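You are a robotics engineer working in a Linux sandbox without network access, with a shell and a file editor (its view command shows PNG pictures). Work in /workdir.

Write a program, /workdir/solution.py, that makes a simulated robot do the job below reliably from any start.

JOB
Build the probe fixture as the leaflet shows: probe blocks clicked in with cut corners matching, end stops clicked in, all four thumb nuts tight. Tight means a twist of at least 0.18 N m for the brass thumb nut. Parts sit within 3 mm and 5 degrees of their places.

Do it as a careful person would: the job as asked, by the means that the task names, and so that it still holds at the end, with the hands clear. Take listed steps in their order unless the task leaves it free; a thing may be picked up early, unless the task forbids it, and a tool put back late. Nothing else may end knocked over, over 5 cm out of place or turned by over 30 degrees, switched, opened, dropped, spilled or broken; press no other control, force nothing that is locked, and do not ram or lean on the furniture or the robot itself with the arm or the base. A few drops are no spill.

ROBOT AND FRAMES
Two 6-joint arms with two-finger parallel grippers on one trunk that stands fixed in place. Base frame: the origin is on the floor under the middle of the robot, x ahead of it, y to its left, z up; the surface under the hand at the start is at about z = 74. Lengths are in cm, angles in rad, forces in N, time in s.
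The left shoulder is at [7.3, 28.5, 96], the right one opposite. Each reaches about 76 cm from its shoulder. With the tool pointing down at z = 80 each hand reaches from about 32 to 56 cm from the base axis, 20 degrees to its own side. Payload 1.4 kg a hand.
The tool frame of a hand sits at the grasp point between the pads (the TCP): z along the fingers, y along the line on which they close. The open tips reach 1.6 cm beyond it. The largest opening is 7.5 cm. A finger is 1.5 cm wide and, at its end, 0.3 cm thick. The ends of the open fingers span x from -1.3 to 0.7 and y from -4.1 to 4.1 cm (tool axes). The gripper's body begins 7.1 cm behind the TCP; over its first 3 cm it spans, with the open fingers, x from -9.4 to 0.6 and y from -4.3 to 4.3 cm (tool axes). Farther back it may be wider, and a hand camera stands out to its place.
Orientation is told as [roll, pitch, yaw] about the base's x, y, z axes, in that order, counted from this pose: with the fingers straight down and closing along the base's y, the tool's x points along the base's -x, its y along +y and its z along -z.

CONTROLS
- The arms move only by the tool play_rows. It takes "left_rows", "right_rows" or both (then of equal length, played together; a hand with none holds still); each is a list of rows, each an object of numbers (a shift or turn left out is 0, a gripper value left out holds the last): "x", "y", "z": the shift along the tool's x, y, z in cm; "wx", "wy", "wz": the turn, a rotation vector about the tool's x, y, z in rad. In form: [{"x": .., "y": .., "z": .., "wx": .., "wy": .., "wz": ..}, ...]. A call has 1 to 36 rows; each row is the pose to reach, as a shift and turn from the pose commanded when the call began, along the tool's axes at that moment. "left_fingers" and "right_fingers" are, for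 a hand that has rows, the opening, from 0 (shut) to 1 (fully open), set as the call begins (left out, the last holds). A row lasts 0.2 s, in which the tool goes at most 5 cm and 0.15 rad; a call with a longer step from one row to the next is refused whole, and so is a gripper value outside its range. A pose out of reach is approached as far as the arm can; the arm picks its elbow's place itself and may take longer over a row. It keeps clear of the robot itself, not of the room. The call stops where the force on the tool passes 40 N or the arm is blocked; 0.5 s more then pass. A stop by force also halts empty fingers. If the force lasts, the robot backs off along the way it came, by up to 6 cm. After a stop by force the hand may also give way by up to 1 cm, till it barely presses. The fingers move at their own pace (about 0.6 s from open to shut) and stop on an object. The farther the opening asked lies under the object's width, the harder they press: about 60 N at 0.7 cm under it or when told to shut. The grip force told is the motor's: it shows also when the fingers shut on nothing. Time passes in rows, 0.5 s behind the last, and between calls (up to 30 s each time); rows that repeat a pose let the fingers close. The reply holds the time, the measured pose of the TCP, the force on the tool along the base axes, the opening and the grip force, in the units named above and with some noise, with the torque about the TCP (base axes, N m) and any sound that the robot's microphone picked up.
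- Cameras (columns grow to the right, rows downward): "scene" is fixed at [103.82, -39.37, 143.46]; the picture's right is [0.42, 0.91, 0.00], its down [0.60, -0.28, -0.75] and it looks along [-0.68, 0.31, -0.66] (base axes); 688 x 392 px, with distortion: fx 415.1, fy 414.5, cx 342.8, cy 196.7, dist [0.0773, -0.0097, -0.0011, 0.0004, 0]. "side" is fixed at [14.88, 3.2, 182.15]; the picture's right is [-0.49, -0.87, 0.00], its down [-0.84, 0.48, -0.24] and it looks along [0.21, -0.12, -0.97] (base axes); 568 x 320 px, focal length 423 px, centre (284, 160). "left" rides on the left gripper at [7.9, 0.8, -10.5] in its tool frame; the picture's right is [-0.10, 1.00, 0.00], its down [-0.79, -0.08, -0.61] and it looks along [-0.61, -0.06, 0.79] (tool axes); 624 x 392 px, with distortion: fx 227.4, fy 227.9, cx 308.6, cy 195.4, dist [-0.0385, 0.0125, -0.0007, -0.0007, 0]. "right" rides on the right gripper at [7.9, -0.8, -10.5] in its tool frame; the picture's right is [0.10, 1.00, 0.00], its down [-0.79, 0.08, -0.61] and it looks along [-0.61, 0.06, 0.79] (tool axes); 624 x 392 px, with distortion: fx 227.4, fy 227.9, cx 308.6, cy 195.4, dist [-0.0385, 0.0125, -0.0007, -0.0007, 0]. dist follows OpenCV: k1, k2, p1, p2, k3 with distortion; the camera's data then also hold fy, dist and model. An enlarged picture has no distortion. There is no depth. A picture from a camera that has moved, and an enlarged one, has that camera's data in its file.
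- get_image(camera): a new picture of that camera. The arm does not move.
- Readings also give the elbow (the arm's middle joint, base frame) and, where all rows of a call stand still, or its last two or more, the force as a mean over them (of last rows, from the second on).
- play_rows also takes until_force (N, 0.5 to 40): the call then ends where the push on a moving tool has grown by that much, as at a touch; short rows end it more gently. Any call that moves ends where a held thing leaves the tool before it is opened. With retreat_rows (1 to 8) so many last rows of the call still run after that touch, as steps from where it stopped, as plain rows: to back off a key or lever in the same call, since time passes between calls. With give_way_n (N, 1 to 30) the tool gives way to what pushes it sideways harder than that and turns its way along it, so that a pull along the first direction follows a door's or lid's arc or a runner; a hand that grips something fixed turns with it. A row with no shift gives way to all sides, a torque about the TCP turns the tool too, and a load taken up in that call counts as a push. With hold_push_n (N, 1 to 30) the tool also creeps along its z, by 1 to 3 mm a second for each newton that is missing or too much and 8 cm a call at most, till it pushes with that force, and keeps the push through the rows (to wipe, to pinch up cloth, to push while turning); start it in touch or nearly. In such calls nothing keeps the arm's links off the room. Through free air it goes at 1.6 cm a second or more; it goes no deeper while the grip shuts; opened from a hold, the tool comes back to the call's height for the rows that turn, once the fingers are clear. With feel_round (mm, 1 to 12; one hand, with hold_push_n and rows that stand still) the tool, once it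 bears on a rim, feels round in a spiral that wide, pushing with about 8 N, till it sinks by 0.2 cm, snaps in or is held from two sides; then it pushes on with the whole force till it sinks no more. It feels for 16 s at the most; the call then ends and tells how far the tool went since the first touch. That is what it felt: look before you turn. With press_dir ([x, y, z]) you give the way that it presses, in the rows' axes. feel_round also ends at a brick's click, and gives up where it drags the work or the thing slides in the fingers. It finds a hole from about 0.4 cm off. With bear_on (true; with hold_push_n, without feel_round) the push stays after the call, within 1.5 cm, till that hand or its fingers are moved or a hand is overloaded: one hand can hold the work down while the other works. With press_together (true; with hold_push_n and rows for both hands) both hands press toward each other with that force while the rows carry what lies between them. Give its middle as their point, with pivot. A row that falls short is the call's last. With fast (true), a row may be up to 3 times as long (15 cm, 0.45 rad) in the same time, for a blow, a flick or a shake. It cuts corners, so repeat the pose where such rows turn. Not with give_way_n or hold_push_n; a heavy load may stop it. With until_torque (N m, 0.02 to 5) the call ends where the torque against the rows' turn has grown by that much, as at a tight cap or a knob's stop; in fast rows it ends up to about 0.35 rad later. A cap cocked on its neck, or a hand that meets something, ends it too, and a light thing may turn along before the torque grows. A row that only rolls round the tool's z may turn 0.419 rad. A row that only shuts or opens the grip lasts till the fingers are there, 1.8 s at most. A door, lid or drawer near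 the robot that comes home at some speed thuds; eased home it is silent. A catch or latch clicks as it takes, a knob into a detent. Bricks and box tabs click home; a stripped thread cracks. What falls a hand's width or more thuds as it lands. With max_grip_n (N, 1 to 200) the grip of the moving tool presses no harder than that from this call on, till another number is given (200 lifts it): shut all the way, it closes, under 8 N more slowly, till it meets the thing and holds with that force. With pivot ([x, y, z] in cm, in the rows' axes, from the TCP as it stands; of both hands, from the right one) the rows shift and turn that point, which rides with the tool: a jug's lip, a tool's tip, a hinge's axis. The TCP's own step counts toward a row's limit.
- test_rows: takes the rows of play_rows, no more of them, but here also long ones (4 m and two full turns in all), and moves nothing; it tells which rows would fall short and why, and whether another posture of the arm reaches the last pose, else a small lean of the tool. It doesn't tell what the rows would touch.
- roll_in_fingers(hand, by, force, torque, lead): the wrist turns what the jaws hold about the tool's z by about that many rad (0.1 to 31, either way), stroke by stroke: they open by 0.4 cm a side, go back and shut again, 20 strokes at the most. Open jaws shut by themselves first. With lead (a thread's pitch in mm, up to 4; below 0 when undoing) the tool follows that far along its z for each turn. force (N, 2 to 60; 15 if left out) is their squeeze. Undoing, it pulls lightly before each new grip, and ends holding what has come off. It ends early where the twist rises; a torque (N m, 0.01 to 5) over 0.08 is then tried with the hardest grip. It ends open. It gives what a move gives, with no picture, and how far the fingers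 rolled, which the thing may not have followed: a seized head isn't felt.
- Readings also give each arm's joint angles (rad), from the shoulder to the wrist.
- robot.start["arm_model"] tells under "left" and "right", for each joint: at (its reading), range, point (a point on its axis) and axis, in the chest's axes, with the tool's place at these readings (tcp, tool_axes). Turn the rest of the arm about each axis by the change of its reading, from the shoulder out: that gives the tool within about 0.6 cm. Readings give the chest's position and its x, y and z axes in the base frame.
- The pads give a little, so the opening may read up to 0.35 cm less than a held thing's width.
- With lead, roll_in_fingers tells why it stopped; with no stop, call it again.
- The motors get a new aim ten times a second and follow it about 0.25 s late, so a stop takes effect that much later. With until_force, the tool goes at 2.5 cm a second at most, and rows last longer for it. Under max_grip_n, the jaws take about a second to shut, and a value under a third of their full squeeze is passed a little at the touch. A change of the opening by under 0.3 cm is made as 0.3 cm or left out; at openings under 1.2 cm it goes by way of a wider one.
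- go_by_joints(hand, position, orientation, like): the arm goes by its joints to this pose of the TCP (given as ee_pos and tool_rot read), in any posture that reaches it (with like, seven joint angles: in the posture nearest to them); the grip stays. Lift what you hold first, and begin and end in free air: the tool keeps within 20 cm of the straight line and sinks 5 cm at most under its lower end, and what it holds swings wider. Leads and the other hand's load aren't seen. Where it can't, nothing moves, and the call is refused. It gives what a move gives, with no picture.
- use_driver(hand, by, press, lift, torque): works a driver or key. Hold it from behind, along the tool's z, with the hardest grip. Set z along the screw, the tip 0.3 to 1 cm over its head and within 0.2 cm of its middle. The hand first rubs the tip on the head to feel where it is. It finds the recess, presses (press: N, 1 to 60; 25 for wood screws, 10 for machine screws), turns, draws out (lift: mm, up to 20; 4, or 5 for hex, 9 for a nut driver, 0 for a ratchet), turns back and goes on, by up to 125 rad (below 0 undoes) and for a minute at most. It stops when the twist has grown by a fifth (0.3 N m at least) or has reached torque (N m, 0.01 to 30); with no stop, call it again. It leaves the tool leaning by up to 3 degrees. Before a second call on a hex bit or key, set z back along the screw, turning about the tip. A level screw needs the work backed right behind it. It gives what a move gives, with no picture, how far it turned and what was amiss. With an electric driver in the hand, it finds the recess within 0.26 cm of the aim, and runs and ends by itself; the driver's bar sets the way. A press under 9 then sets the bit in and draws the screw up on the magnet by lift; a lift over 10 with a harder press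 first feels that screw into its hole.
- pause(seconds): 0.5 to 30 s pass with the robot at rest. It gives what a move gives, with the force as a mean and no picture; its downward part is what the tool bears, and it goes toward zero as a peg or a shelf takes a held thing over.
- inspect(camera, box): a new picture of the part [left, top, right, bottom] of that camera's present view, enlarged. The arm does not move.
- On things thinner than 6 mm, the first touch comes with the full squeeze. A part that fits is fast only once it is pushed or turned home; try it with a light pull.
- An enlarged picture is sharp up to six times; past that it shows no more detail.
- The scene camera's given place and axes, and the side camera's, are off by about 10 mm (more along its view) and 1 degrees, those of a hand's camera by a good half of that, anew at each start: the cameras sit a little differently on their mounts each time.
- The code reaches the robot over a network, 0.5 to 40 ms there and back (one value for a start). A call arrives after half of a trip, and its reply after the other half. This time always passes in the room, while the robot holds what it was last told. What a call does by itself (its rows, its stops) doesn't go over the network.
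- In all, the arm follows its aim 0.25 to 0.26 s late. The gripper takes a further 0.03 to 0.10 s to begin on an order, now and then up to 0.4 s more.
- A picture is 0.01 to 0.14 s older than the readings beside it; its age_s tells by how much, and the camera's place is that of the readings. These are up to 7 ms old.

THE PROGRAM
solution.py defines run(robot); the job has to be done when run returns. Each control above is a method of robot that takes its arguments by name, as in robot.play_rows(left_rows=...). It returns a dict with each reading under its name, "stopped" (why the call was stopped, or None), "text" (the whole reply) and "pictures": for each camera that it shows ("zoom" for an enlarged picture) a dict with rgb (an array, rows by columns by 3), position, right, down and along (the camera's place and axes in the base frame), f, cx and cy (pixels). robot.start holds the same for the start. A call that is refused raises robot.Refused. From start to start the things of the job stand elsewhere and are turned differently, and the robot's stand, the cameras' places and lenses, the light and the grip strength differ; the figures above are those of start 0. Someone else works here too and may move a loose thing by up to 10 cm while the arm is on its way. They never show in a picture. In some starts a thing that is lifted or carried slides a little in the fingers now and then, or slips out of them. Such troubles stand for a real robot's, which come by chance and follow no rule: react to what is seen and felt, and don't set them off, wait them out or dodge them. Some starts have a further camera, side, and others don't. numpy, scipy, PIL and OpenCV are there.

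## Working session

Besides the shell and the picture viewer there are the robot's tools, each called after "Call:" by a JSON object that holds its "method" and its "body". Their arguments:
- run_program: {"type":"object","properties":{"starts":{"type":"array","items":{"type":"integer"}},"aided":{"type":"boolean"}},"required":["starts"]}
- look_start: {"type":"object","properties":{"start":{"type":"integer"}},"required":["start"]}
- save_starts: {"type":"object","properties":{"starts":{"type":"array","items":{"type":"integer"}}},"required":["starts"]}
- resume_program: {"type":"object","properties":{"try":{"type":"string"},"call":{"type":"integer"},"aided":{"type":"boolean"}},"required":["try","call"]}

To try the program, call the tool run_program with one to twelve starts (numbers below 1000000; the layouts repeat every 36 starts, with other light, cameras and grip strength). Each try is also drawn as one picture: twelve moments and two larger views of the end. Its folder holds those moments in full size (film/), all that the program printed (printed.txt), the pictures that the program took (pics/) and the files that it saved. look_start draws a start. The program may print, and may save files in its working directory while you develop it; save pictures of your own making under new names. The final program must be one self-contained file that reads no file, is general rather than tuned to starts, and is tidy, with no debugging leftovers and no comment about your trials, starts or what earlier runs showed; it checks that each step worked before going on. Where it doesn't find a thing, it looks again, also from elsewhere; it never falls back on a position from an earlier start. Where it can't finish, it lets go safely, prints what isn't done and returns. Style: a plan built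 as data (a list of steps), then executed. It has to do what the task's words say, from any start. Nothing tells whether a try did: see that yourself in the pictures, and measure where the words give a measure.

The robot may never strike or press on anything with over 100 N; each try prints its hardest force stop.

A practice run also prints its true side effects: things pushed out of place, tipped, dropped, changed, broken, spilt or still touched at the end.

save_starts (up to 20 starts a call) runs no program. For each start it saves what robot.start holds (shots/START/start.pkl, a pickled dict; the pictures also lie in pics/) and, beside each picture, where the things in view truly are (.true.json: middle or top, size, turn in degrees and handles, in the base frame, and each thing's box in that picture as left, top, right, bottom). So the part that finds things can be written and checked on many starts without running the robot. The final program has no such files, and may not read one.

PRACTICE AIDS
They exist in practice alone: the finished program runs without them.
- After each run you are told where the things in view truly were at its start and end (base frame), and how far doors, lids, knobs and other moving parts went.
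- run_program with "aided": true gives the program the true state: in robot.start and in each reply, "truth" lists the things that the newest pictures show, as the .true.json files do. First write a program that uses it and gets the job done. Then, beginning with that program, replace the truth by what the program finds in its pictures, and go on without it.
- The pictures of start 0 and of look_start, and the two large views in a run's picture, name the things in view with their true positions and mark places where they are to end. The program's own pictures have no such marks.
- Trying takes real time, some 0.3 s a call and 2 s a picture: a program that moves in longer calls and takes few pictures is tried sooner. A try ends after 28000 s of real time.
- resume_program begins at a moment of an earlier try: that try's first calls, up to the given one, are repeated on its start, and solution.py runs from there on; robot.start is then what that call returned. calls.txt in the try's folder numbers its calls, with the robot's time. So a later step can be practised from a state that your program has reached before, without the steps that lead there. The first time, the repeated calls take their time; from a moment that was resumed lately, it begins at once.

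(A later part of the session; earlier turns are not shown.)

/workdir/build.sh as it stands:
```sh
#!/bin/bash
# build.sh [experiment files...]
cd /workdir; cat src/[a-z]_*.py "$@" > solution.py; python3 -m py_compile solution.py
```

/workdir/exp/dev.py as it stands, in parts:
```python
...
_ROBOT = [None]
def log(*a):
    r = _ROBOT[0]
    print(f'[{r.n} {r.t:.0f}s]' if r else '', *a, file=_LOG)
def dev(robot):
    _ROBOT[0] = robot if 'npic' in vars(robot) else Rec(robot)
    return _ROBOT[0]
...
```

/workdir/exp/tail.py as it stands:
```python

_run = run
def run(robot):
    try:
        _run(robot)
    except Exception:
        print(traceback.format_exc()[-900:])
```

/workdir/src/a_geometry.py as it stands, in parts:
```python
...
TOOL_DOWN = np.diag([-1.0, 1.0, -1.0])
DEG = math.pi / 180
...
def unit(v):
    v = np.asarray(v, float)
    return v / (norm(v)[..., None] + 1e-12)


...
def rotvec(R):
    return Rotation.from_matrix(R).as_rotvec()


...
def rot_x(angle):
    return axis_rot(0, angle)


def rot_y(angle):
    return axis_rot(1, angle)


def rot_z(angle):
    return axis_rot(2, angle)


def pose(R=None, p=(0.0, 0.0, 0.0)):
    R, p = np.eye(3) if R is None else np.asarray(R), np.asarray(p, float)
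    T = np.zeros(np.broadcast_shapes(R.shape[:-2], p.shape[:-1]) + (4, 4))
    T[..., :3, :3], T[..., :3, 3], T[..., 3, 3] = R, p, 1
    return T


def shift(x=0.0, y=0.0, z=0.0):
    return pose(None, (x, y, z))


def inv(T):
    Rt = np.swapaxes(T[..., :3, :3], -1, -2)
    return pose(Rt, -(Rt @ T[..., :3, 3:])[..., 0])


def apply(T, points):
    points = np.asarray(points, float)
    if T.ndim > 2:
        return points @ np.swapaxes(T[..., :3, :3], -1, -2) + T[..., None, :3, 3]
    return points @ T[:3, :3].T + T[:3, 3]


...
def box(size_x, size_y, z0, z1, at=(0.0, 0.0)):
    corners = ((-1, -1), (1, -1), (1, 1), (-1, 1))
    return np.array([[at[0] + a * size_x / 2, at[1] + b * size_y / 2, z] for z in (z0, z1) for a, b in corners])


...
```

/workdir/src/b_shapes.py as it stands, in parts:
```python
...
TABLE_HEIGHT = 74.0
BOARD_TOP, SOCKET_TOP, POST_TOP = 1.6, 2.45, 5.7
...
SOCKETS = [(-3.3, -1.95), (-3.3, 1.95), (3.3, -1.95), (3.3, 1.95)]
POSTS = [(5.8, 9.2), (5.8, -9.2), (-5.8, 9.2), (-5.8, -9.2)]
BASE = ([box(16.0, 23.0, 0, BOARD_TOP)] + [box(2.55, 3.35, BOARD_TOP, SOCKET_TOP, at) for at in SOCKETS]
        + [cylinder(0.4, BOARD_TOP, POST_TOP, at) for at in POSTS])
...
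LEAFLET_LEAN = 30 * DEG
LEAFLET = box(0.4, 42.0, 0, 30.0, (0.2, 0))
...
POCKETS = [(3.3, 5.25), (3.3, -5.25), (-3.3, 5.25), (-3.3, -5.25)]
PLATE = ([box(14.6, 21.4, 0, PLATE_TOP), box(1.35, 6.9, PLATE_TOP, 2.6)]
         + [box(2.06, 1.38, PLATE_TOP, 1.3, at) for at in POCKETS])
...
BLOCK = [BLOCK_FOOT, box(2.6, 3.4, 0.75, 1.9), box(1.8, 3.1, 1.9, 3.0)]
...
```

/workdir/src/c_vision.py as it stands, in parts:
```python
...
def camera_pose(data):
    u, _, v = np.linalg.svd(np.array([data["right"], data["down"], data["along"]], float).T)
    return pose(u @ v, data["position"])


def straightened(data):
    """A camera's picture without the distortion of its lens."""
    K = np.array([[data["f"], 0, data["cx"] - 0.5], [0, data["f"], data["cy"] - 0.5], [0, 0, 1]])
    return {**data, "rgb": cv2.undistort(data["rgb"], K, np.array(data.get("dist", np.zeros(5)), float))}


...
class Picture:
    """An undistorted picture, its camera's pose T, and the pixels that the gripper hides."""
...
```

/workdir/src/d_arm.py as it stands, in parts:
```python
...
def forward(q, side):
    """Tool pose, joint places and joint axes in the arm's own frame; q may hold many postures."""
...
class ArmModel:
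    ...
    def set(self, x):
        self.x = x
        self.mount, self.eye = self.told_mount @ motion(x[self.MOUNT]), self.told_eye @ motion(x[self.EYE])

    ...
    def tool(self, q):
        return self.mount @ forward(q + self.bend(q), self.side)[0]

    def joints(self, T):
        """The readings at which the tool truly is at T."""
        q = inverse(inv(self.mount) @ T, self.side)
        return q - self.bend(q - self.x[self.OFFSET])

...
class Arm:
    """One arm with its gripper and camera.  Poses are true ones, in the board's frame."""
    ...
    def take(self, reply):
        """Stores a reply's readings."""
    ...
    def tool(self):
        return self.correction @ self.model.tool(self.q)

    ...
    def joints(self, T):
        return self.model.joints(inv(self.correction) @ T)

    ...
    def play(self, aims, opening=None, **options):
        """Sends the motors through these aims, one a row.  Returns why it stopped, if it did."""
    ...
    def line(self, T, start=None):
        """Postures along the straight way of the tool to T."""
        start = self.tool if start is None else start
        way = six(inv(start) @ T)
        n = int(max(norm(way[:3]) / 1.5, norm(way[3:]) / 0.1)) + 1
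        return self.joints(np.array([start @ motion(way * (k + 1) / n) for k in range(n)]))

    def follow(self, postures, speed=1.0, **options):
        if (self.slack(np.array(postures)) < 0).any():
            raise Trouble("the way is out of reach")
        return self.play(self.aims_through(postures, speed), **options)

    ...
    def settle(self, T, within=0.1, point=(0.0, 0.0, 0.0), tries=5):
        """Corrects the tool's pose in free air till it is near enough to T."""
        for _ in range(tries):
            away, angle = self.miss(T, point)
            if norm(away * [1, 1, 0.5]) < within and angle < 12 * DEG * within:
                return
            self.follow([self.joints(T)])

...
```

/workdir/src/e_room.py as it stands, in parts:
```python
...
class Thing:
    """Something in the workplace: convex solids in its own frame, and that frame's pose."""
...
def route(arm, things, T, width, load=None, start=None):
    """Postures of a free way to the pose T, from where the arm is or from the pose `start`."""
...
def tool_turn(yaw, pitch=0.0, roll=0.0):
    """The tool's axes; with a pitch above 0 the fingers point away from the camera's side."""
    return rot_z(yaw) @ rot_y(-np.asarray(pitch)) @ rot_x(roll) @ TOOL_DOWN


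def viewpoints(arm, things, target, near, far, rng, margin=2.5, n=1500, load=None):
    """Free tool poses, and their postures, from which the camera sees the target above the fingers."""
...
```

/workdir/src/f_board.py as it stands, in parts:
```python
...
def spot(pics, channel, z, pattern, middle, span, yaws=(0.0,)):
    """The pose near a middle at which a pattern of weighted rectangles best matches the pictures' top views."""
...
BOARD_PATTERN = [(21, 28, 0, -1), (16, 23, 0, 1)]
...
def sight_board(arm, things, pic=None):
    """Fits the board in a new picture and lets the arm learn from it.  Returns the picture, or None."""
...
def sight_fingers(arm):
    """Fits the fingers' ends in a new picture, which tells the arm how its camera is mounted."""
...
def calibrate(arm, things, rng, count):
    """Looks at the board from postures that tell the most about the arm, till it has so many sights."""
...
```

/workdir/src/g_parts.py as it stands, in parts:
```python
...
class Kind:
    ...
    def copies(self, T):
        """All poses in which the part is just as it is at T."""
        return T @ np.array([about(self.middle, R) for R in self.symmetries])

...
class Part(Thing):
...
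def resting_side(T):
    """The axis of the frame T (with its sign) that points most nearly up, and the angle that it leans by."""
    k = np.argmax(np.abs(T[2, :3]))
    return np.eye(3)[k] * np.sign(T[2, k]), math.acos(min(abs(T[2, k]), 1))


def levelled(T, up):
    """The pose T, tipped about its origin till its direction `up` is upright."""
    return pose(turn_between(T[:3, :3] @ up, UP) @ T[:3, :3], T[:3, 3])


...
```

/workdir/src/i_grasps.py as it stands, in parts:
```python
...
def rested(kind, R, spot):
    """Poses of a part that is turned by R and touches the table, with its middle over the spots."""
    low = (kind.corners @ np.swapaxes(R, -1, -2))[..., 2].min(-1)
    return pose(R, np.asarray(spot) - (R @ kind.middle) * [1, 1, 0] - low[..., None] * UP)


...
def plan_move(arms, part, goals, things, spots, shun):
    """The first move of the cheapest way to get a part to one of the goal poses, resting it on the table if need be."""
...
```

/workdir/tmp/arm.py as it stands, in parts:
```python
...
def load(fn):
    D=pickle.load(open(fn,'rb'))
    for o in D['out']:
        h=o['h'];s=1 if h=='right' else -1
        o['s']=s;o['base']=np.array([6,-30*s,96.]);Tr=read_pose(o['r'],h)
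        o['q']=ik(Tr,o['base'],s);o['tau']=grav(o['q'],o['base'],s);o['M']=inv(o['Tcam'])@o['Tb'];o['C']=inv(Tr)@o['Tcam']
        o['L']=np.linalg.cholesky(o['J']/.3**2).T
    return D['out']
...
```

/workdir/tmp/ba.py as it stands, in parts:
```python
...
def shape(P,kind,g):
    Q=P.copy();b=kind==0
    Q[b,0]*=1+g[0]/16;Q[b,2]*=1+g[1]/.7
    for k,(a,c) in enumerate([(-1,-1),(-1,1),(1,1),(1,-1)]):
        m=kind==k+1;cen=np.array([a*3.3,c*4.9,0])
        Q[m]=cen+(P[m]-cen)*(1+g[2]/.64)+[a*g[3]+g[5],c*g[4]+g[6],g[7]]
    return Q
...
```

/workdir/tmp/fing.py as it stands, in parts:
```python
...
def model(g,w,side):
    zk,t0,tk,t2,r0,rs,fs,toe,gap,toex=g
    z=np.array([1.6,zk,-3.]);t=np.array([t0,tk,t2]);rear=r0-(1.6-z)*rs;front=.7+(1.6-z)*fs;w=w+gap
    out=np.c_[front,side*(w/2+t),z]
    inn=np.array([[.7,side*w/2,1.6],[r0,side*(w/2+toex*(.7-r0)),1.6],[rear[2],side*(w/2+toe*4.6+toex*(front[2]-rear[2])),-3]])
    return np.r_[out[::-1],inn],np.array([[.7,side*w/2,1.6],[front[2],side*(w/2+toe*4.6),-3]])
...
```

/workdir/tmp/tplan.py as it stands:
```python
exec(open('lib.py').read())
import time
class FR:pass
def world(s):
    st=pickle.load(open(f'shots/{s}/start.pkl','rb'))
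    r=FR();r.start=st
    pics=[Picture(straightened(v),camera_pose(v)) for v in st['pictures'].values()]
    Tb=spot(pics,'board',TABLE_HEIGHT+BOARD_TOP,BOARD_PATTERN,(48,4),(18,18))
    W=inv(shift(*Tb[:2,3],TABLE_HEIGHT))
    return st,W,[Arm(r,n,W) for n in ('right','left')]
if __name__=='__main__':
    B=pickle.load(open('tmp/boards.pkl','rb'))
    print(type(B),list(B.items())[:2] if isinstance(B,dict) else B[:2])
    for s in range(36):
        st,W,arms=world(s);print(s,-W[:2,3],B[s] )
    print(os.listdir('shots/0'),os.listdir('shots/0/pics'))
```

```bash
cd /workdir && cat > tmp/tplan2.py <<'E'
__name__='x'
exec(open('tmp/tplan.py').read())
def truth_parts(s,W):
    seen={}
    for f in glob.glob(f'shots/{s}/pics/*.true.json'):
        d=json.load(open(f));d=d['things'] if isinstance(d,dict) else d
        for t in d:seen[(t['name'],tuple(t['centre']))]=t
    out=[]
    for t in seen.values():
        n=t['name']
        if 'plate' in n:continue
        k=next((b for b in BLOCKS if b.name==n),None) or (SPRINGS if 'spring' in n else NUTS if 'nut' in n else STOPS)
        R=rot_z((t['yaw']+(90 if k in BLOCKS else 90 if k is STOPS else 0))*DEG)@rot_y(t['tilt']*DEG)
        if k is STOPS and t['tilt']>45:R=rot_z((t['yaw']+90)*DEG)@rot_x(t['tilt']*DEG)
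        T=rested(k,R,apply(W,t['centre'])*[1,1,0]);T[2,3]+=max(t['foot_top_z'][0]-74,0)
        out.append(Part(n,k.solids,T,kind=k))
    return out
for s in map(int,sys.argv[1:]):
    st,W,arms=world(s);parts=truth_parts(s,W)
    fixed=[Thing('base',BASE,np.eye(4)),Thing('leaflet',[LEAFLET],shift(15.5)@pose(rot_y(LEAFLET_LEAN)))]
    spots=[np.array([x,y,0.]) for x,y in ((-14,0),(-14,-12),(-14,12))]
    msg=[];t0=time.time()
    for kind in BLOCKS+[SPRINGS,NUTS,STOPS]:
        for i,p in enumerate([p for p in parts if p.kind is kind]):
            things=fixed+[q for q in parts if q is not p]
            if kind in BLOCKS:
                j=BLOCKS.index(kind);goal=shift(*SOCKETS[j],1.7)
                if j%2:things=things+[Thing('b',BLOCK,shift(*SOCKETS[j-1],1.7))]
            elif kind is SPRINGS:goal=shift(*POSTS[i],2.2)
            else:
                things=things+[Thing('plate',PLATE,shift(z=4.2))]
                goal=shift(*POSTS[i],5.5) if kind is NUTS else shift(*POCKETS[i],4.8)
            m='';p=copy.copy(p)
            for step in range(4):
                mv=plan_move(arms,p,kind.copies(goal),things,spots,lambda a,T:np.zeros(T.shape[:2]))
                if not np.isfinite(mv.cost):m+='!INF';break
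                m+=f"{mv.arm.name[0]}{math.degrees(math.acos(np.clip(-(mv.start@mv.hold)[2,2],-1,1))):.0f}({mv.cost:.0f})"
                if mv.rest is None:break
                up,lean=resting_side(mv.rest);m+=f'>{lean/DEG:.0f}>' if lean>.01 else '>'
                p.T=rested(kind,levelled(mv.rest,up)[:3,:3],apply(mv.rest,kind.middle)*[1,1,0])
            msg.append(kind.name.split()[0][:3 if kind is not NUTS else 2]+':'+m)
    print(s,f'{time.time()-t0:.0f}s',' '.join(msg),flush=True)
E
(OMP_NUM_THREADS=1 python3 tmp/tplan2.py 0 1 4 7 12 21 > tmp/o1.txt 2>&1 &) ; OMP_NUM_THREADS=1 python3 tmp/tplan2.py 32 25 13 11 16 9; sleep 5; cat tmp/o1.txt
```

```text
32 47s gre:r8(4)>l7(1) blu:r30(5)>l8(1) yel:l30(3) red:!INF spr:r30(6)>!INF spr:l45(4) spr:l8(1) spr:r30(2) th:l38(3) th:l45(4) th:l38(3) th:r30(3) end:l45(4) end:l52(7) end:r15(4)>l15(1)
25 48s gre:r45(6) blu:r23(4)>l8(1) yel:l30(3) red:r23(8)>l38(5) spr:!INF spr:r38(3) spr:l8(1) spr:r8(1) th:l23(2) th:r38(3) th:r45(4) th:r8(1) end:r8(4)>l22(1) end:r38(3) end:r52(5)
13 43s gre:r15(1) blu:r33(6)>l22(2) yel:r31(7)>r30(3) red:r23(10)>l45(7) spr:r52(10) spr:r52(9) spr:r23(2) spr:r45(4) th:l38(3) th:r30(2) th:r30(2) th:r0(1) end:r38(4) end:r30(2) end:r30(2)
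11 45s gre:r38(4) blu:r23(4)>l8(1) yel:l30(3) red:r23(9)>l45(6) spr:l38(3) spr:r38(3) spr:r52(9) spr:r8(1) th:l30(2) th:r38(3) th:r45(4) th:r15(2) end:l52(5) end:r45(4) end:r52(5)
16 68s gre:r23(2) blu:r30(3) yel:l8(1) red:r52(6) spr:l8(1) spr:l23(2) spr:r45(4) spr:r8(1) th:r21(13)>!INF th:l23(2) th:l30(3) th:r0(1) end:!INF end:r30(3) end:r38(4)
9 43s gre:r8(1) blu:r15(1) yel:r38(12)>23>r23(3) red:r8(9)>r45(7) spr:r45(4) spr:r23(2) spr:l8(1) spr:!INF th:l38(3) th:r30(2) th:r15(2) th:r38(4) end:r38(3) end:r23(1) end:r23(1)
0 74s gre:r30(3) blu:r0(0) yel:r8(1) red:r15(1) spr:r30(2) spr:r8(1) spr:r8(1) spr:r8(1) th:l23(2) th:r0(1) th:r8(1) th:r0(1) end:r23(1) end:r8(0) end:r15(1)
1 50s gre:r38(4) blu:r23(6)>l23(3) yel:r30(3) red:r23(18)>l7(18)>l7(18)>l7(18)> spr:r45(5) spr:r30(2) spr:r30(2) spr:r8(1) th:l30(3) th:r30(2) th:r30(2) th:r0(1) end:r45(4) end:r30(2) end:r30(2)
4 44s gre:r23(5)>l22(2) blu:r23(5)>l23(2) yel:r8(7)>l38(4) red:r23(18)>l52(11) spr:l30(2) spr:r30(2) spr:r45(9) spr:r38(5) th:l30(2) th:r38(3) th:r38(3) th:r52(9) end:r52(5) end:r38(3) end:r38(3)
7 73s gre:r45(11) blu:r0(0) yel:r1(1) red:r2(4)>r0(0) spr:!INF spr:r8(1) spr:r8(1) spr:r23(2) th:r15(2) th:r0(1) th:r0(1) th:r0(1) end:r45(8)>15>r15(1) end:r0(0) end:r0(0)
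12 44s gre:r45(7) blu:r23(6)>r23(4) yel:r30(3) red:r23(18)>!INF spr:r45(6) spr:r30(2) spr:r23(2) spr:r38(3) th:r45(6) th:r30(2) th:r30(2) th:r0(1) end:r38(3) end:r30(2) end:r30(2)
```

```bash
cd /workdir && cat > exp/common.py <<'E'

class Lab: pass
def setup(robot, names=('right', 'left'), count=10):
    start = robot.start
    pics = [Picture(straightened(v), camera_pose(v)) for v in start['pictures'].values()]
    W = inv(shift(*spot(pics, "board", TABLE_HEIGHT + BOARD_TOP, BOARD_PATTERN, (48, 4), (18, 18))[:2, 3], TABLE_HEIGHT))
    arms = {n: Arm(robot, n, W) for n in ('left', 'right')}
    rng = np.random.default_rng(0)
    shelf = Thing('shelf', [box(26, 84, 84, 93)], W, False)
    things = [Thing('base', BASE, np.eye(4)),
              Thing('leaflet', [box(8, 48, 0, 31, (4, 0))], pose(rot_y(30 * DEG), (14.5, 1, 0)), False), shelf,
              Thing('clutter', [box(60, 130, 0, 3.3)], np.eye(4), False)]
    park(arms['left' if names[0] == 'right' else 'right'])
    for n in names:
        a = arms[n]
        calibrate(a, things, rng, count)
        T = a.model.mount @ pose(tool_turn(0), (36, -a.side * 20, 84 - a.root[2, 3]))
        a.follow(route(a, things, T, 7.5))
        sight_fingers(a); a.play([a.aim] * 2, opening=2.4); sight_fingers(a); a.play([a.aim] * 2, opening=7.5)
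        log(n, a.model.x.reshape(5, 6) * np.array([[1, 1, 1, 57.3, 57.3, 57.3]] * 2 + [[57.3] * 6] * 3))
        if n != names[-1]:
            park(a)
            o = arms[names[-1]]
            o.model.told_mount = a.model.mount @ inv(a.root) @ o.root; o.model.set(o.model.x)
    L = Lab(); L.arms, L.things, L.rng, L.W, L.truth = arms, things, rng, W, start.get('truth')
    return L
def park(a):
    T = a.model.mount @ pose(tool_turn(-a.side * .6), (24, -a.side * 16, 100 - a.root[2, 3]))
    a.follow([a.joints(T)])
def view_from(a, things, X, az, el, near, far, rng):
    T, q = (np.concatenate(c) for c in zip(*[viewpoints(a, things, X, near, far, rng, 1.5) for _ in range(5)]))
    v = unit((T @ a.model.eye)[:, :3, 3] - X)
    return T[np.argmax(v @ [math.cos(az) * math.cos(el), math.sin(az) * math.cos(el), math.sin(el)])]
def show(a, tag):
    r = a.reply
    log(tag, 'tool', a.tool[:3, 3], 'rot', rotvec(a.tool[:3, :3] @ TOOL_DOWN.T) / DEG, 'aim-read', ((a.model.mount @ a.aim)[:3, 3] - (a.model.mount @ a.read)[:3, 3]), 'F', a.force, 'M', r[a.name + '_wrist_torque'], 'w', a.width, r[a.name + '_gripper_force'], 'stop', r['stopped'], extra(r))
def extra(r):
    return [l for l in r['text'].split('\n') if not l.startswith(('t:', 'left', 'right', 'chest'))]
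E
cat >> exp/dev.py <<'E'
def _kinds(): return BLOCKS + [SPRINGS, NUTS, STOPS]
def snap(state, tag):
    class P(pickle.Pickler):
        def persistent_id(s, o):
            if isinstance(o, Rec): return 'robot'
            if isinstance(o, Kind): return 'kind:' + o.name
            if isinstance(o, type) and globals().get(o.__name__) is o: return 'class:' + o.__name__
    P(open(f'snap_{tag}.pkl', 'wb')).dump(state)
    log('SNAP', tag, 'call', _ROBOT[0].n)
def restore(robot, path):
    class U(pickle.Unpickler):
        def persistent_load(s, p):
            if p == 'robot': return robot
            return next(k for k in _kinds() if k.name == p[5:]) if p.startswith('kind:') else globals()[p[6:]]
    return U(open('/workdir/runs/' + path, 'rb')).load()
E
cat > exp/x1.py <<'E'

def resync(a):
    r = a.reply
    a.take(a.robot.go_by_joints(hand=a.name, position=r[a.name + '_ee_pos'], orientation=r[a.name + '_tool_rot'], like=r[a.name + '_joint angles']))
def run(robot):
    robot = dev(robot)
    L = setup(robot, ('right',), 9)
    a = L.arms['right']
    a.play([a.aim], opening=7.5)
    snap(L, 'cal')
    T = pose(tool_turn(0), (0, -8, 1.6 + 1.6 + 3))
    a.follow(route(a, L.things, T, 7.5)); a.play([a.aim] * 4, opening=0); a.settle(T); show(a, 'hover')
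    for z in (2, 1, .5, 0, -.3, -.6, -.9, -1.2, -1.6, -.9, -.3, 0, .5, 2):
        aim0 = a.aim
        a.play([forward(a.joints(shift(z=z - 3) @ T), a.side)[0]] * 3); show(a, f'z {z}')
    a.settle(shift(z=-2) @ T); show(a, 'above')
    for n in (6, 15):
        a.follow(a.line(shift(z=-4.5) @ T), until_force=n); show(a, f'until {n}')
        a.play([a.aim] * 3); show(a, 'still')
        a.follow(a.line(shift(z=-2) @ T)); show(a, 'up')
        want = a.read; resync(a); a.aim = want; show(a, 'resync')
    a.follow(a.line(shift(z=-2.7) @ T)); show(a, 'near')
    for n in (5, 15, 30):
        a.play([a.aim] * 8, hold_push_n=n); show(a, f'hold {n}')
        a.play([a.aim] * 3); show(a, 'still')
    a.follow(a.line(shift(z=-1) @ T)); show(a, 'up')
    want = a.read; resync(a); a.aim = want; show(a, 'resync')
    # does the board slide?
    a.follow(a.line(shift(z=3) @ T)); sight_board(a, L.things)
    T = pose(tool_turn(0), (-10.2, -5, 2.1))
    a.follow(route(a, L.things, shift(z=5) @ T, 0.0)); a.follow(a.line(T)); show(a, 'beside')
    for x in (1, 1.5, 1.8, 2.1, 2.4, 2.7):
        a.play([forward(a.joints(shift(x) @ T), a.side)[0]] * 3); show(a, f'x {x}')
    a.follow(a.line(T)); a.follow(a.line(shift(z=9) @ T)); sight_board(a, L.things)
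E
./build.sh exp/dev.py exp/common.py exp/x1.py exp/tail.py
```

```text
(no output)
```

Call:
{"method": "run_program", "body": {"starts": [0], "aided": true}}

```text
start 0: the program ran to its end; ended at 102 s after 77 calls; force stops 0; side effects: none; picture: runs/015_start0/film.png
truly, at the start (base frame, cm): white floating plate middle [39.6, 25.0, 75.3], turned -63.0 degrees; steel spring middle [62.4, -28.6, 75.3], turned -47.0 degrees; steel spring middle [34.8, -46.9, 75.3], turned -90.0 degrees; steel spring middle [27.0, -29.8, 75.3], turned -58.0 degrees; steel spring middle [29.6, -7.1, 75.3], turned 8.0 degrees; red probe block middle [51.4, -29.9, 76.3], turned -88.0 degrees; yellow probe block middle [26.4, -14.2, 75.5], turned -8.0 degrees; blue probe block middle [51.2, -24.4, 76.3], turned -88.0 degrees; green probe block middle [63.9, -33.4, 75.5], turned -159.0 degrees; brass thumb nut middle [36.3, -17.7, 75.7], turned -98.0 degrees; orange end stop middle [45.3, -19.1, 75.8], turned -88.0 degrees; brass thumb nut middle [35.0, -24.8, 75.7], turned -88.0 degrees; orange end stop middle [45.4, -24.6, 75.8], turned -88.0 degrees; brass thumb nut middle [38.3, -29.9, 75.7], turned -40.0 degrees; orange end stop middle [45.6, -30.1, 75.8], turned -88.0 degrees; brass thumb nut middle [41.3, -50.2, 75.0], turned -41.0 degrees
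truly, at the end (base frame, cm): white floating plate middle [39.6, 25.0, 75.3], turned -63.0 degrees; steel spring middle [62.4, -28.6, 75.3], turned -47.0 degrees; steel spring middle [34.8, -46.9, 75.3], turned -90.0 degrees; steel spring middle [27.0, -29.8, 75.3], turned -58.0 degrees; steel spring middle [29.6, -7.1, 75.3], turned 8.0 degrees; red probe block middle [51.4, -29.9, 76.3], turned -88.0 degrees; yellow probe block middle [26.4, -14.2, 75.5], turned -8.0 degrees; blue probe block middle [51.2, -24.4, 76.3], turned -88.0 degrees; green probe block middle [63.9, -33.4, 75.5], turned -159.0 degrees; brass thumb nut middle [36.3, -17.7, 75.7], turned -98.0 degrees; orange end stop middle [45.3, -19.1, 75.8], turned -88.0 degrees; brass thumb nut middle [35.0, -24.8, 75.7], turned -88.0 degrees; orange end stop middle [45.4, -24.6, 75.8], turned -88.0 degrees; brass thumb nut middle [38.3, -29.9, 75.7], turned -40.0 degrees; orange end stop middle [45.6, -30.1, 75.8], turned -88.0 degrees; brass thumb nut middle [41.3, -50.2, 75.0], turned -41.0 degrees
```

```bash
cd /workdir && cat $(ls -d runs/* | tail -1)/log.txt | tail -52
```

```text
[17 29s] board right 0.16 1.0 240 [-1.2  1.3 -1.8  0.1  0.1  0.2]
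[19 31s] board right 0.16 0.95 274 [-0.   1.5 -0.7  0.5  0.2  0.3]
[21 38s] fingers right 7.49 0.87 161 [-0.3 -0.1 -0.8  0.1  0.1 -0. ]
[23 40s] fingers right 2.44 0.97 380 [-0.2 -0.1 -0.1 -0.   1.  -0.4]
[24 41s] right [[ 0.59  1.73 -0.45 -0.22 -0.74  0.49]
 [ 0.2  -0.58 -0.02  0.14 -0.24  0.27]
 [ 0.   -0.45  0.16  2.95  1.73  1.16]
 [ 0.    0.04  0.01  0.3   0.74  0.02]
 [ 0.   -0.    0.    0.14  0.2   0.16]]
[25 42s] SNAP cal call 25
[28 48s] hover tool [-0.05 -8.07  6.15] rot [ 0.09  0.38 -0.  ] aim-read [ 0.23 -0.07  0.38] F [-1.1 -0.2 -0.7] M [0.01, 0.0, -0.04] w 0.0 41.4 stop None []
[29 49s] z 2 tool [ 0.01 -7.93  5.35] rot [ 0.49 -0.42  0.13] aim-read [-0.04 -0.08 -0.16] F [0.6  0.01 0.97] M [0.01, 0.02, 0.0] w 0.0 42.1 stop None []
[30 50s] z 1 tool [ 0.03 -7.97  4.54] rot [ 0.48 -0.48  0.02] aim-read [-0.06 -0.04 -0.35] F [-1.79 -0.42  0.97] M [0.01, 0.02, 0.01] w 0.0 41.1 stop None []
[31 51s] z 0.5 tool [ 0.07 -8.    3.93] rot [ 0.49 -0.48  0.02] aim-read [-0.09 -0.02 -0.24] F [0.47 0.36 0.81] M [-0.04, 0.05, 0.0] w 0.0 41.5 stop None []
[32 52s] z 0 tool [ 0.02 -7.93  3.6 ] rot [ 0.48 -0.37  0.13] aim-read [-0.05 -0.08 -0.41] F [1.32 0.41 1.82] M [0.0, 0.0, 0.01] w 0.0 41.6 stop None []
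[33 54s] z -0.3 tool [ 0.03 -7.94  3.58] rot [ 0.49 -0.37  0.13] aim-read [-0.06 -0.07 -0.69] F [-0.95 -0.34  3.05] M [-0.01, -0.02, 0.01] w 0.0 42.0 stop None []
[34 55s] z -0.6 tool [ 0.02 -7.9   3.56] rot [ 0.48 -0.37  0.13] aim-read [-0.05 -0.11 -0.97] F [2.22 0.81 3.69] M [-0.03, 0.07, 0.01] w 0.0 41.2 stop None []
[35 56s] z -0.9 tool [ 0.07 -7.95  3.51] rot [ 0.48 -0.37  0.02] aim-read [-0.1  -0.06 -1.22] F [0.31 0.37 5.12] M [-0.05, 0.06, 0.01] w 0.0 41.5 stop None []
[36 57s] z -1.2 tool [ 0.07 -7.94  3.49] rot [ 0.48 -0.37  0.02] aim-read [-0.1  -0.07 -1.5 ] F [0.73 0.21 5.27] M [-0.09, 0.06, -0.01] w 0.0 41.5 stop None []
[37 58s] z -1.6 tool [ 0.05 -7.91  3.45] rot [ 0.48 -0.37  0.13] aim-read [-0.07 -0.1  -1.86] F [-1.57 -0.99  7.76] M [-0.06, 0.06, 0.04] w 0.0 41.6 stop None []
[38 59s] z -0.9 tool [ 0.06 -7.97  3.51] rot [ 0.43 -0.43  0.02] aim-read [-0.09 -0.04 -1.22] F [1.4  0.86 3.61] M [-0.06, 0.08, 0.01] w 0.0 41.8 stop None []
[39 60s] z -0.3 tool [ 0.06 -7.98  3.55] rot [ 0.43 -0.43  0.02] aim-read [-0.09 -0.03 -0.66] F [-0.46 -0.11  1.22] M [-0.03, 0.0, -0.02] w 0.0 41.4 stop None []
[40 62s] z 0 tool [ 0.03 -7.93  3.57] rot [ 0.32 -0.32  0.13] aim-read [-0.05 -0.08 -0.38] F [-3.03 -1.59  0.99] M [0.04, 0.01, 0.02] w 0.0 41.7 stop None []
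[41 63s] z 0.5 tool [ 0.01 -7.96  3.7 ] rot [ 0.26 -0.11  0.01] aim-read [-0.03 -0.05 -0.  ] F [-2.05 -0.84 -0.42] M [0.02, 0.0, 0.0] w 0.0 41.9 stop None []
[42 64s] z 2 tool [-0.23 -8.07  4.91] rot [0.09 0.38 0.11] aim-read [0.23 0.07 0.29] F [ 1.14  0.78 -1.45] M [0.01, 0.02, 0.0] w 0.0 41.1 stop None []
[47 68s] above tool [-0.   -7.94  4.25] rot [ 0.14 -0.12 -0.1 ] aim-read [-0.03  0.1   0.11] F [ 5.7  1.9 -1. ] M [0.02, 0.01, 0.03] w 0.0 41.4 stop None []
[48 69s] until 6 tool [-0.13 -7.98  3.88] rot [ 0.08 -0.13 -0.1 ] aim-read [0. 0. 0.] F [1.2 0.2 0.2] M [0.0, -0.01, 0.02] w 0.0 41.6 stop stopped in row 1 (right hand): the force on the tool changed by as much as was asked; the commanded pose now lies on the row's line, as far along as the tool got ["stopped in row 1 (right hand): the force on the tool changed by as much as was asked; the commanded pose now lies on the row's line, as far along as the tool got"]
[49 70s] still tool [-0.12 -7.97  3.88] rot [ 0.08 -0.13 -0.1 ] aim-read [-0.01 -0.01 -0.  ] F [-1.79 -1.17  0.2 ] M [-0.03, 0.01, 0.03] w 0.0 41.8 stop None []
[50 70s] up tool [ 0.07 -8.09  4.17] rot [-0.14 -0.07 -0.16] aim-read [-0.07 -0.1  -0.14] F [ 1.1  0.1 -0.2] M [0.04, -0.02, -0.03] w 0.0 41.5 stop None []
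[51 71s] resync tool [ 0.08 -8.06  4.2 ] rot [-0.02 -0.13 -0.21] aim-read [-0.01 -0.03 -0.03] F [ 1.1  0.4 -0.4] M [-0.02, 0.0, -0.05] w 0.0 41.6 stop None []
[52 73s] until 15 tool [-0.05 -7.86  3.42] rot [ 0.15 -0.1   0.47] aim-read [-0.18 -0.07 -2.03] F [1.1 0.6 9.9] M [-0.1, 0.08, 0.02] w 0.0 41.6 stop None []
[53 74s] still tool [-0.04 -7.89  3.45] rot [ 0.15 -0.21  0.42] aim-read [-0.2  -0.04 -2.06] F [1.11 0.09 7.8 ] M [-0.12, 0.08, -0.01] w 0.0 41.5 stop None []
[54 75s] up tool [-0.4  -8.11  3.88] rot [-0.25  0.68 -0.  ] aim-read [0.59 0.07 0.66] F [ 4.5  1.8 -1.9] M [-0.03, -0.02, 0.05] w 0.0 41.7 stop None []
[55 76s] resync tool [-0.37 -8.12  3.79] rot [-0.25  0.68 -0.  ] aim-read [-0.03  0.01  0.09] F [1.4 1.2 1. ] M [0.0, -0.02, 0.0] w 0.0 41.3 stop None []
[56 76s] near tool [-0.   -8.06  3.55] rot [-0.02 -0.01  0.01] aim-read [ 0.17 -0.09 -0.24] F [-1.6 -0.9  2.8] M [-0.01, -0.06, 0.02] w 0.0 40.6 stop None []
[57 78s] hold 5 tool [-0.   -8.01  3.5 ] rot [-0.02 -0.01  0.01] aim-read [0. 0. 0.] F [-3.02 -1.65  4.68] M [-0.02, -0.06, -0.02] w 0.0 41.9 stop None []
[58 80s] still tool [-0.   -8.01  3.5 ] rot [-0.02 -0.01  0.01] aim-read [0. 0. 0.] F [-2.59 -0.75  4.66] M [-0.02, -0.09, 0.01] w 0.0 41.3 stop None []
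[59 82s] hold 15 tool [-0.03 -7.96  3.33] rot [-0.25  0.36  0.12] aim-read [0. 0. 0.] F [-4.5  -2.49 11.19] M [-0.1, -0.11, 0.0] w 0.0 41.8 stop None []
[60 83s] still tool [-0.03 -7.96  3.34] rot [-0.25  0.36  0.12] aim-read [ 0.   -0.   -0.01] F [-4.05 -2.05 12.63] M [-0.11, -0.07, -0.01] w 0.0 41.6 stop None []
[61 85s] hold 30 tool [-0.01 -7.9   3.11] rot [-0.25  1.13  0.22] aim-read [0. 0. 0.] F [-5.66 -3.88 21.54] M [-0.15, -0.11, -0.05] w 0.0 41.4 stop None []
[62 86s] still tool [-0.01 -7.9   3.11] rot [-0.25  1.19  0.21] aim-read [0. 0. 0.] F [-5.26 -3.45 24.62] M [-0.17, -0.13, 0.01] w 0.0 41.6 stop None []
[63 87s] up tool [-0.04 -7.98  3.27] rot [0.2  0.11 0.12] aim-read [ 0.02 -0.22  2.1 ] F [-0.3 -1.6 17.1] M [-0.13, 0.04, 0.05] w 0.0 41.1 stop None []
[64 88s] resync tool [-0.15 -8.03  3.64] rot [0.2  0.45 0.23] aim-read [ 0.12  0.05 -0.37] F [ 0.7 -0.2 -0.3] M [0.01, 0.04, 0.0] w 0.0 41.2 stop None []
[66 89s] board right 0.1 0.92 374 [ 0.   0.7  2.4 -0.4 -0.3 -0. ]
[68 92s] beside tool [-10.17  -4.99   2.02] rot [-0.14  0.04 -0.02] aim-read [-0.24 -0.09 -0.24] F [ 0.5 -0.2  1.2] M [-0.02, 0.02, 0.03] w 0.0 41.3 stop None []
[69 94s] x 1 tool [-9.67 -5.11  2.  ] rot [-0.4   0.84  0.19] aim-read [0.48 0.12 0.12] F [-4.5  -1.52  1.14] M [0.03, -0.06, -0.04] w 0.0 41.1 stop None []
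[70 95s] x 1.5 tool [-9.6  -5.1   2.04] rot [-0.56  1.89  0.17] aim-read [0.94 0.12 0.09] F [-4.99 -1.52  0.92] M [0.02, -0.08, 0.0] w 0.0 41.7 stop None []
[71 96s] x 1.8 tool [-9.57 -5.12  2.07] rot [-0.67  2.39  0.21] aim-read [1.23 0.14 0.07] F [-4.21 -0.5   1.11] M [-0.03, -0.07, -0.05] w 0.0 41.3 stop None []
[72 97s] x 2.1 tool [-9.46 -5.16  2.15] rot [-0.5   3.03  0.25] aim-read [ 1.42  0.18 -0.01] F [-3.49 -0.63  0.83] M [-0.01, -0.04, -0.01] w 0.0 41.3 stop None []
[73 98s] x 2.4 tool [-9.42 -5.16  2.17] rot [-0.79  3.47  0.31] aim-read [ 1.7   0.19 -0.02] F [-5.61 -1.07  1.34] M [-0.05, -0.06, -0.02] w 0.0 41.2 stop None []
[74 99s] x 2.7 tool [-9.4  -5.19  2.22] rot [-0.91  3.86  0.3 ] aim-read [ 1.98  0.22 -0.05] F [-4.83 -0.46  0.86] M [-0.02, -0.1, -0.06] w 0.0 41.2 stop None []
[77 102s] board right 0.09 0.91 270 [ 0.4 -1.5  1.7 -0.1 -0.3 -0.1]
```

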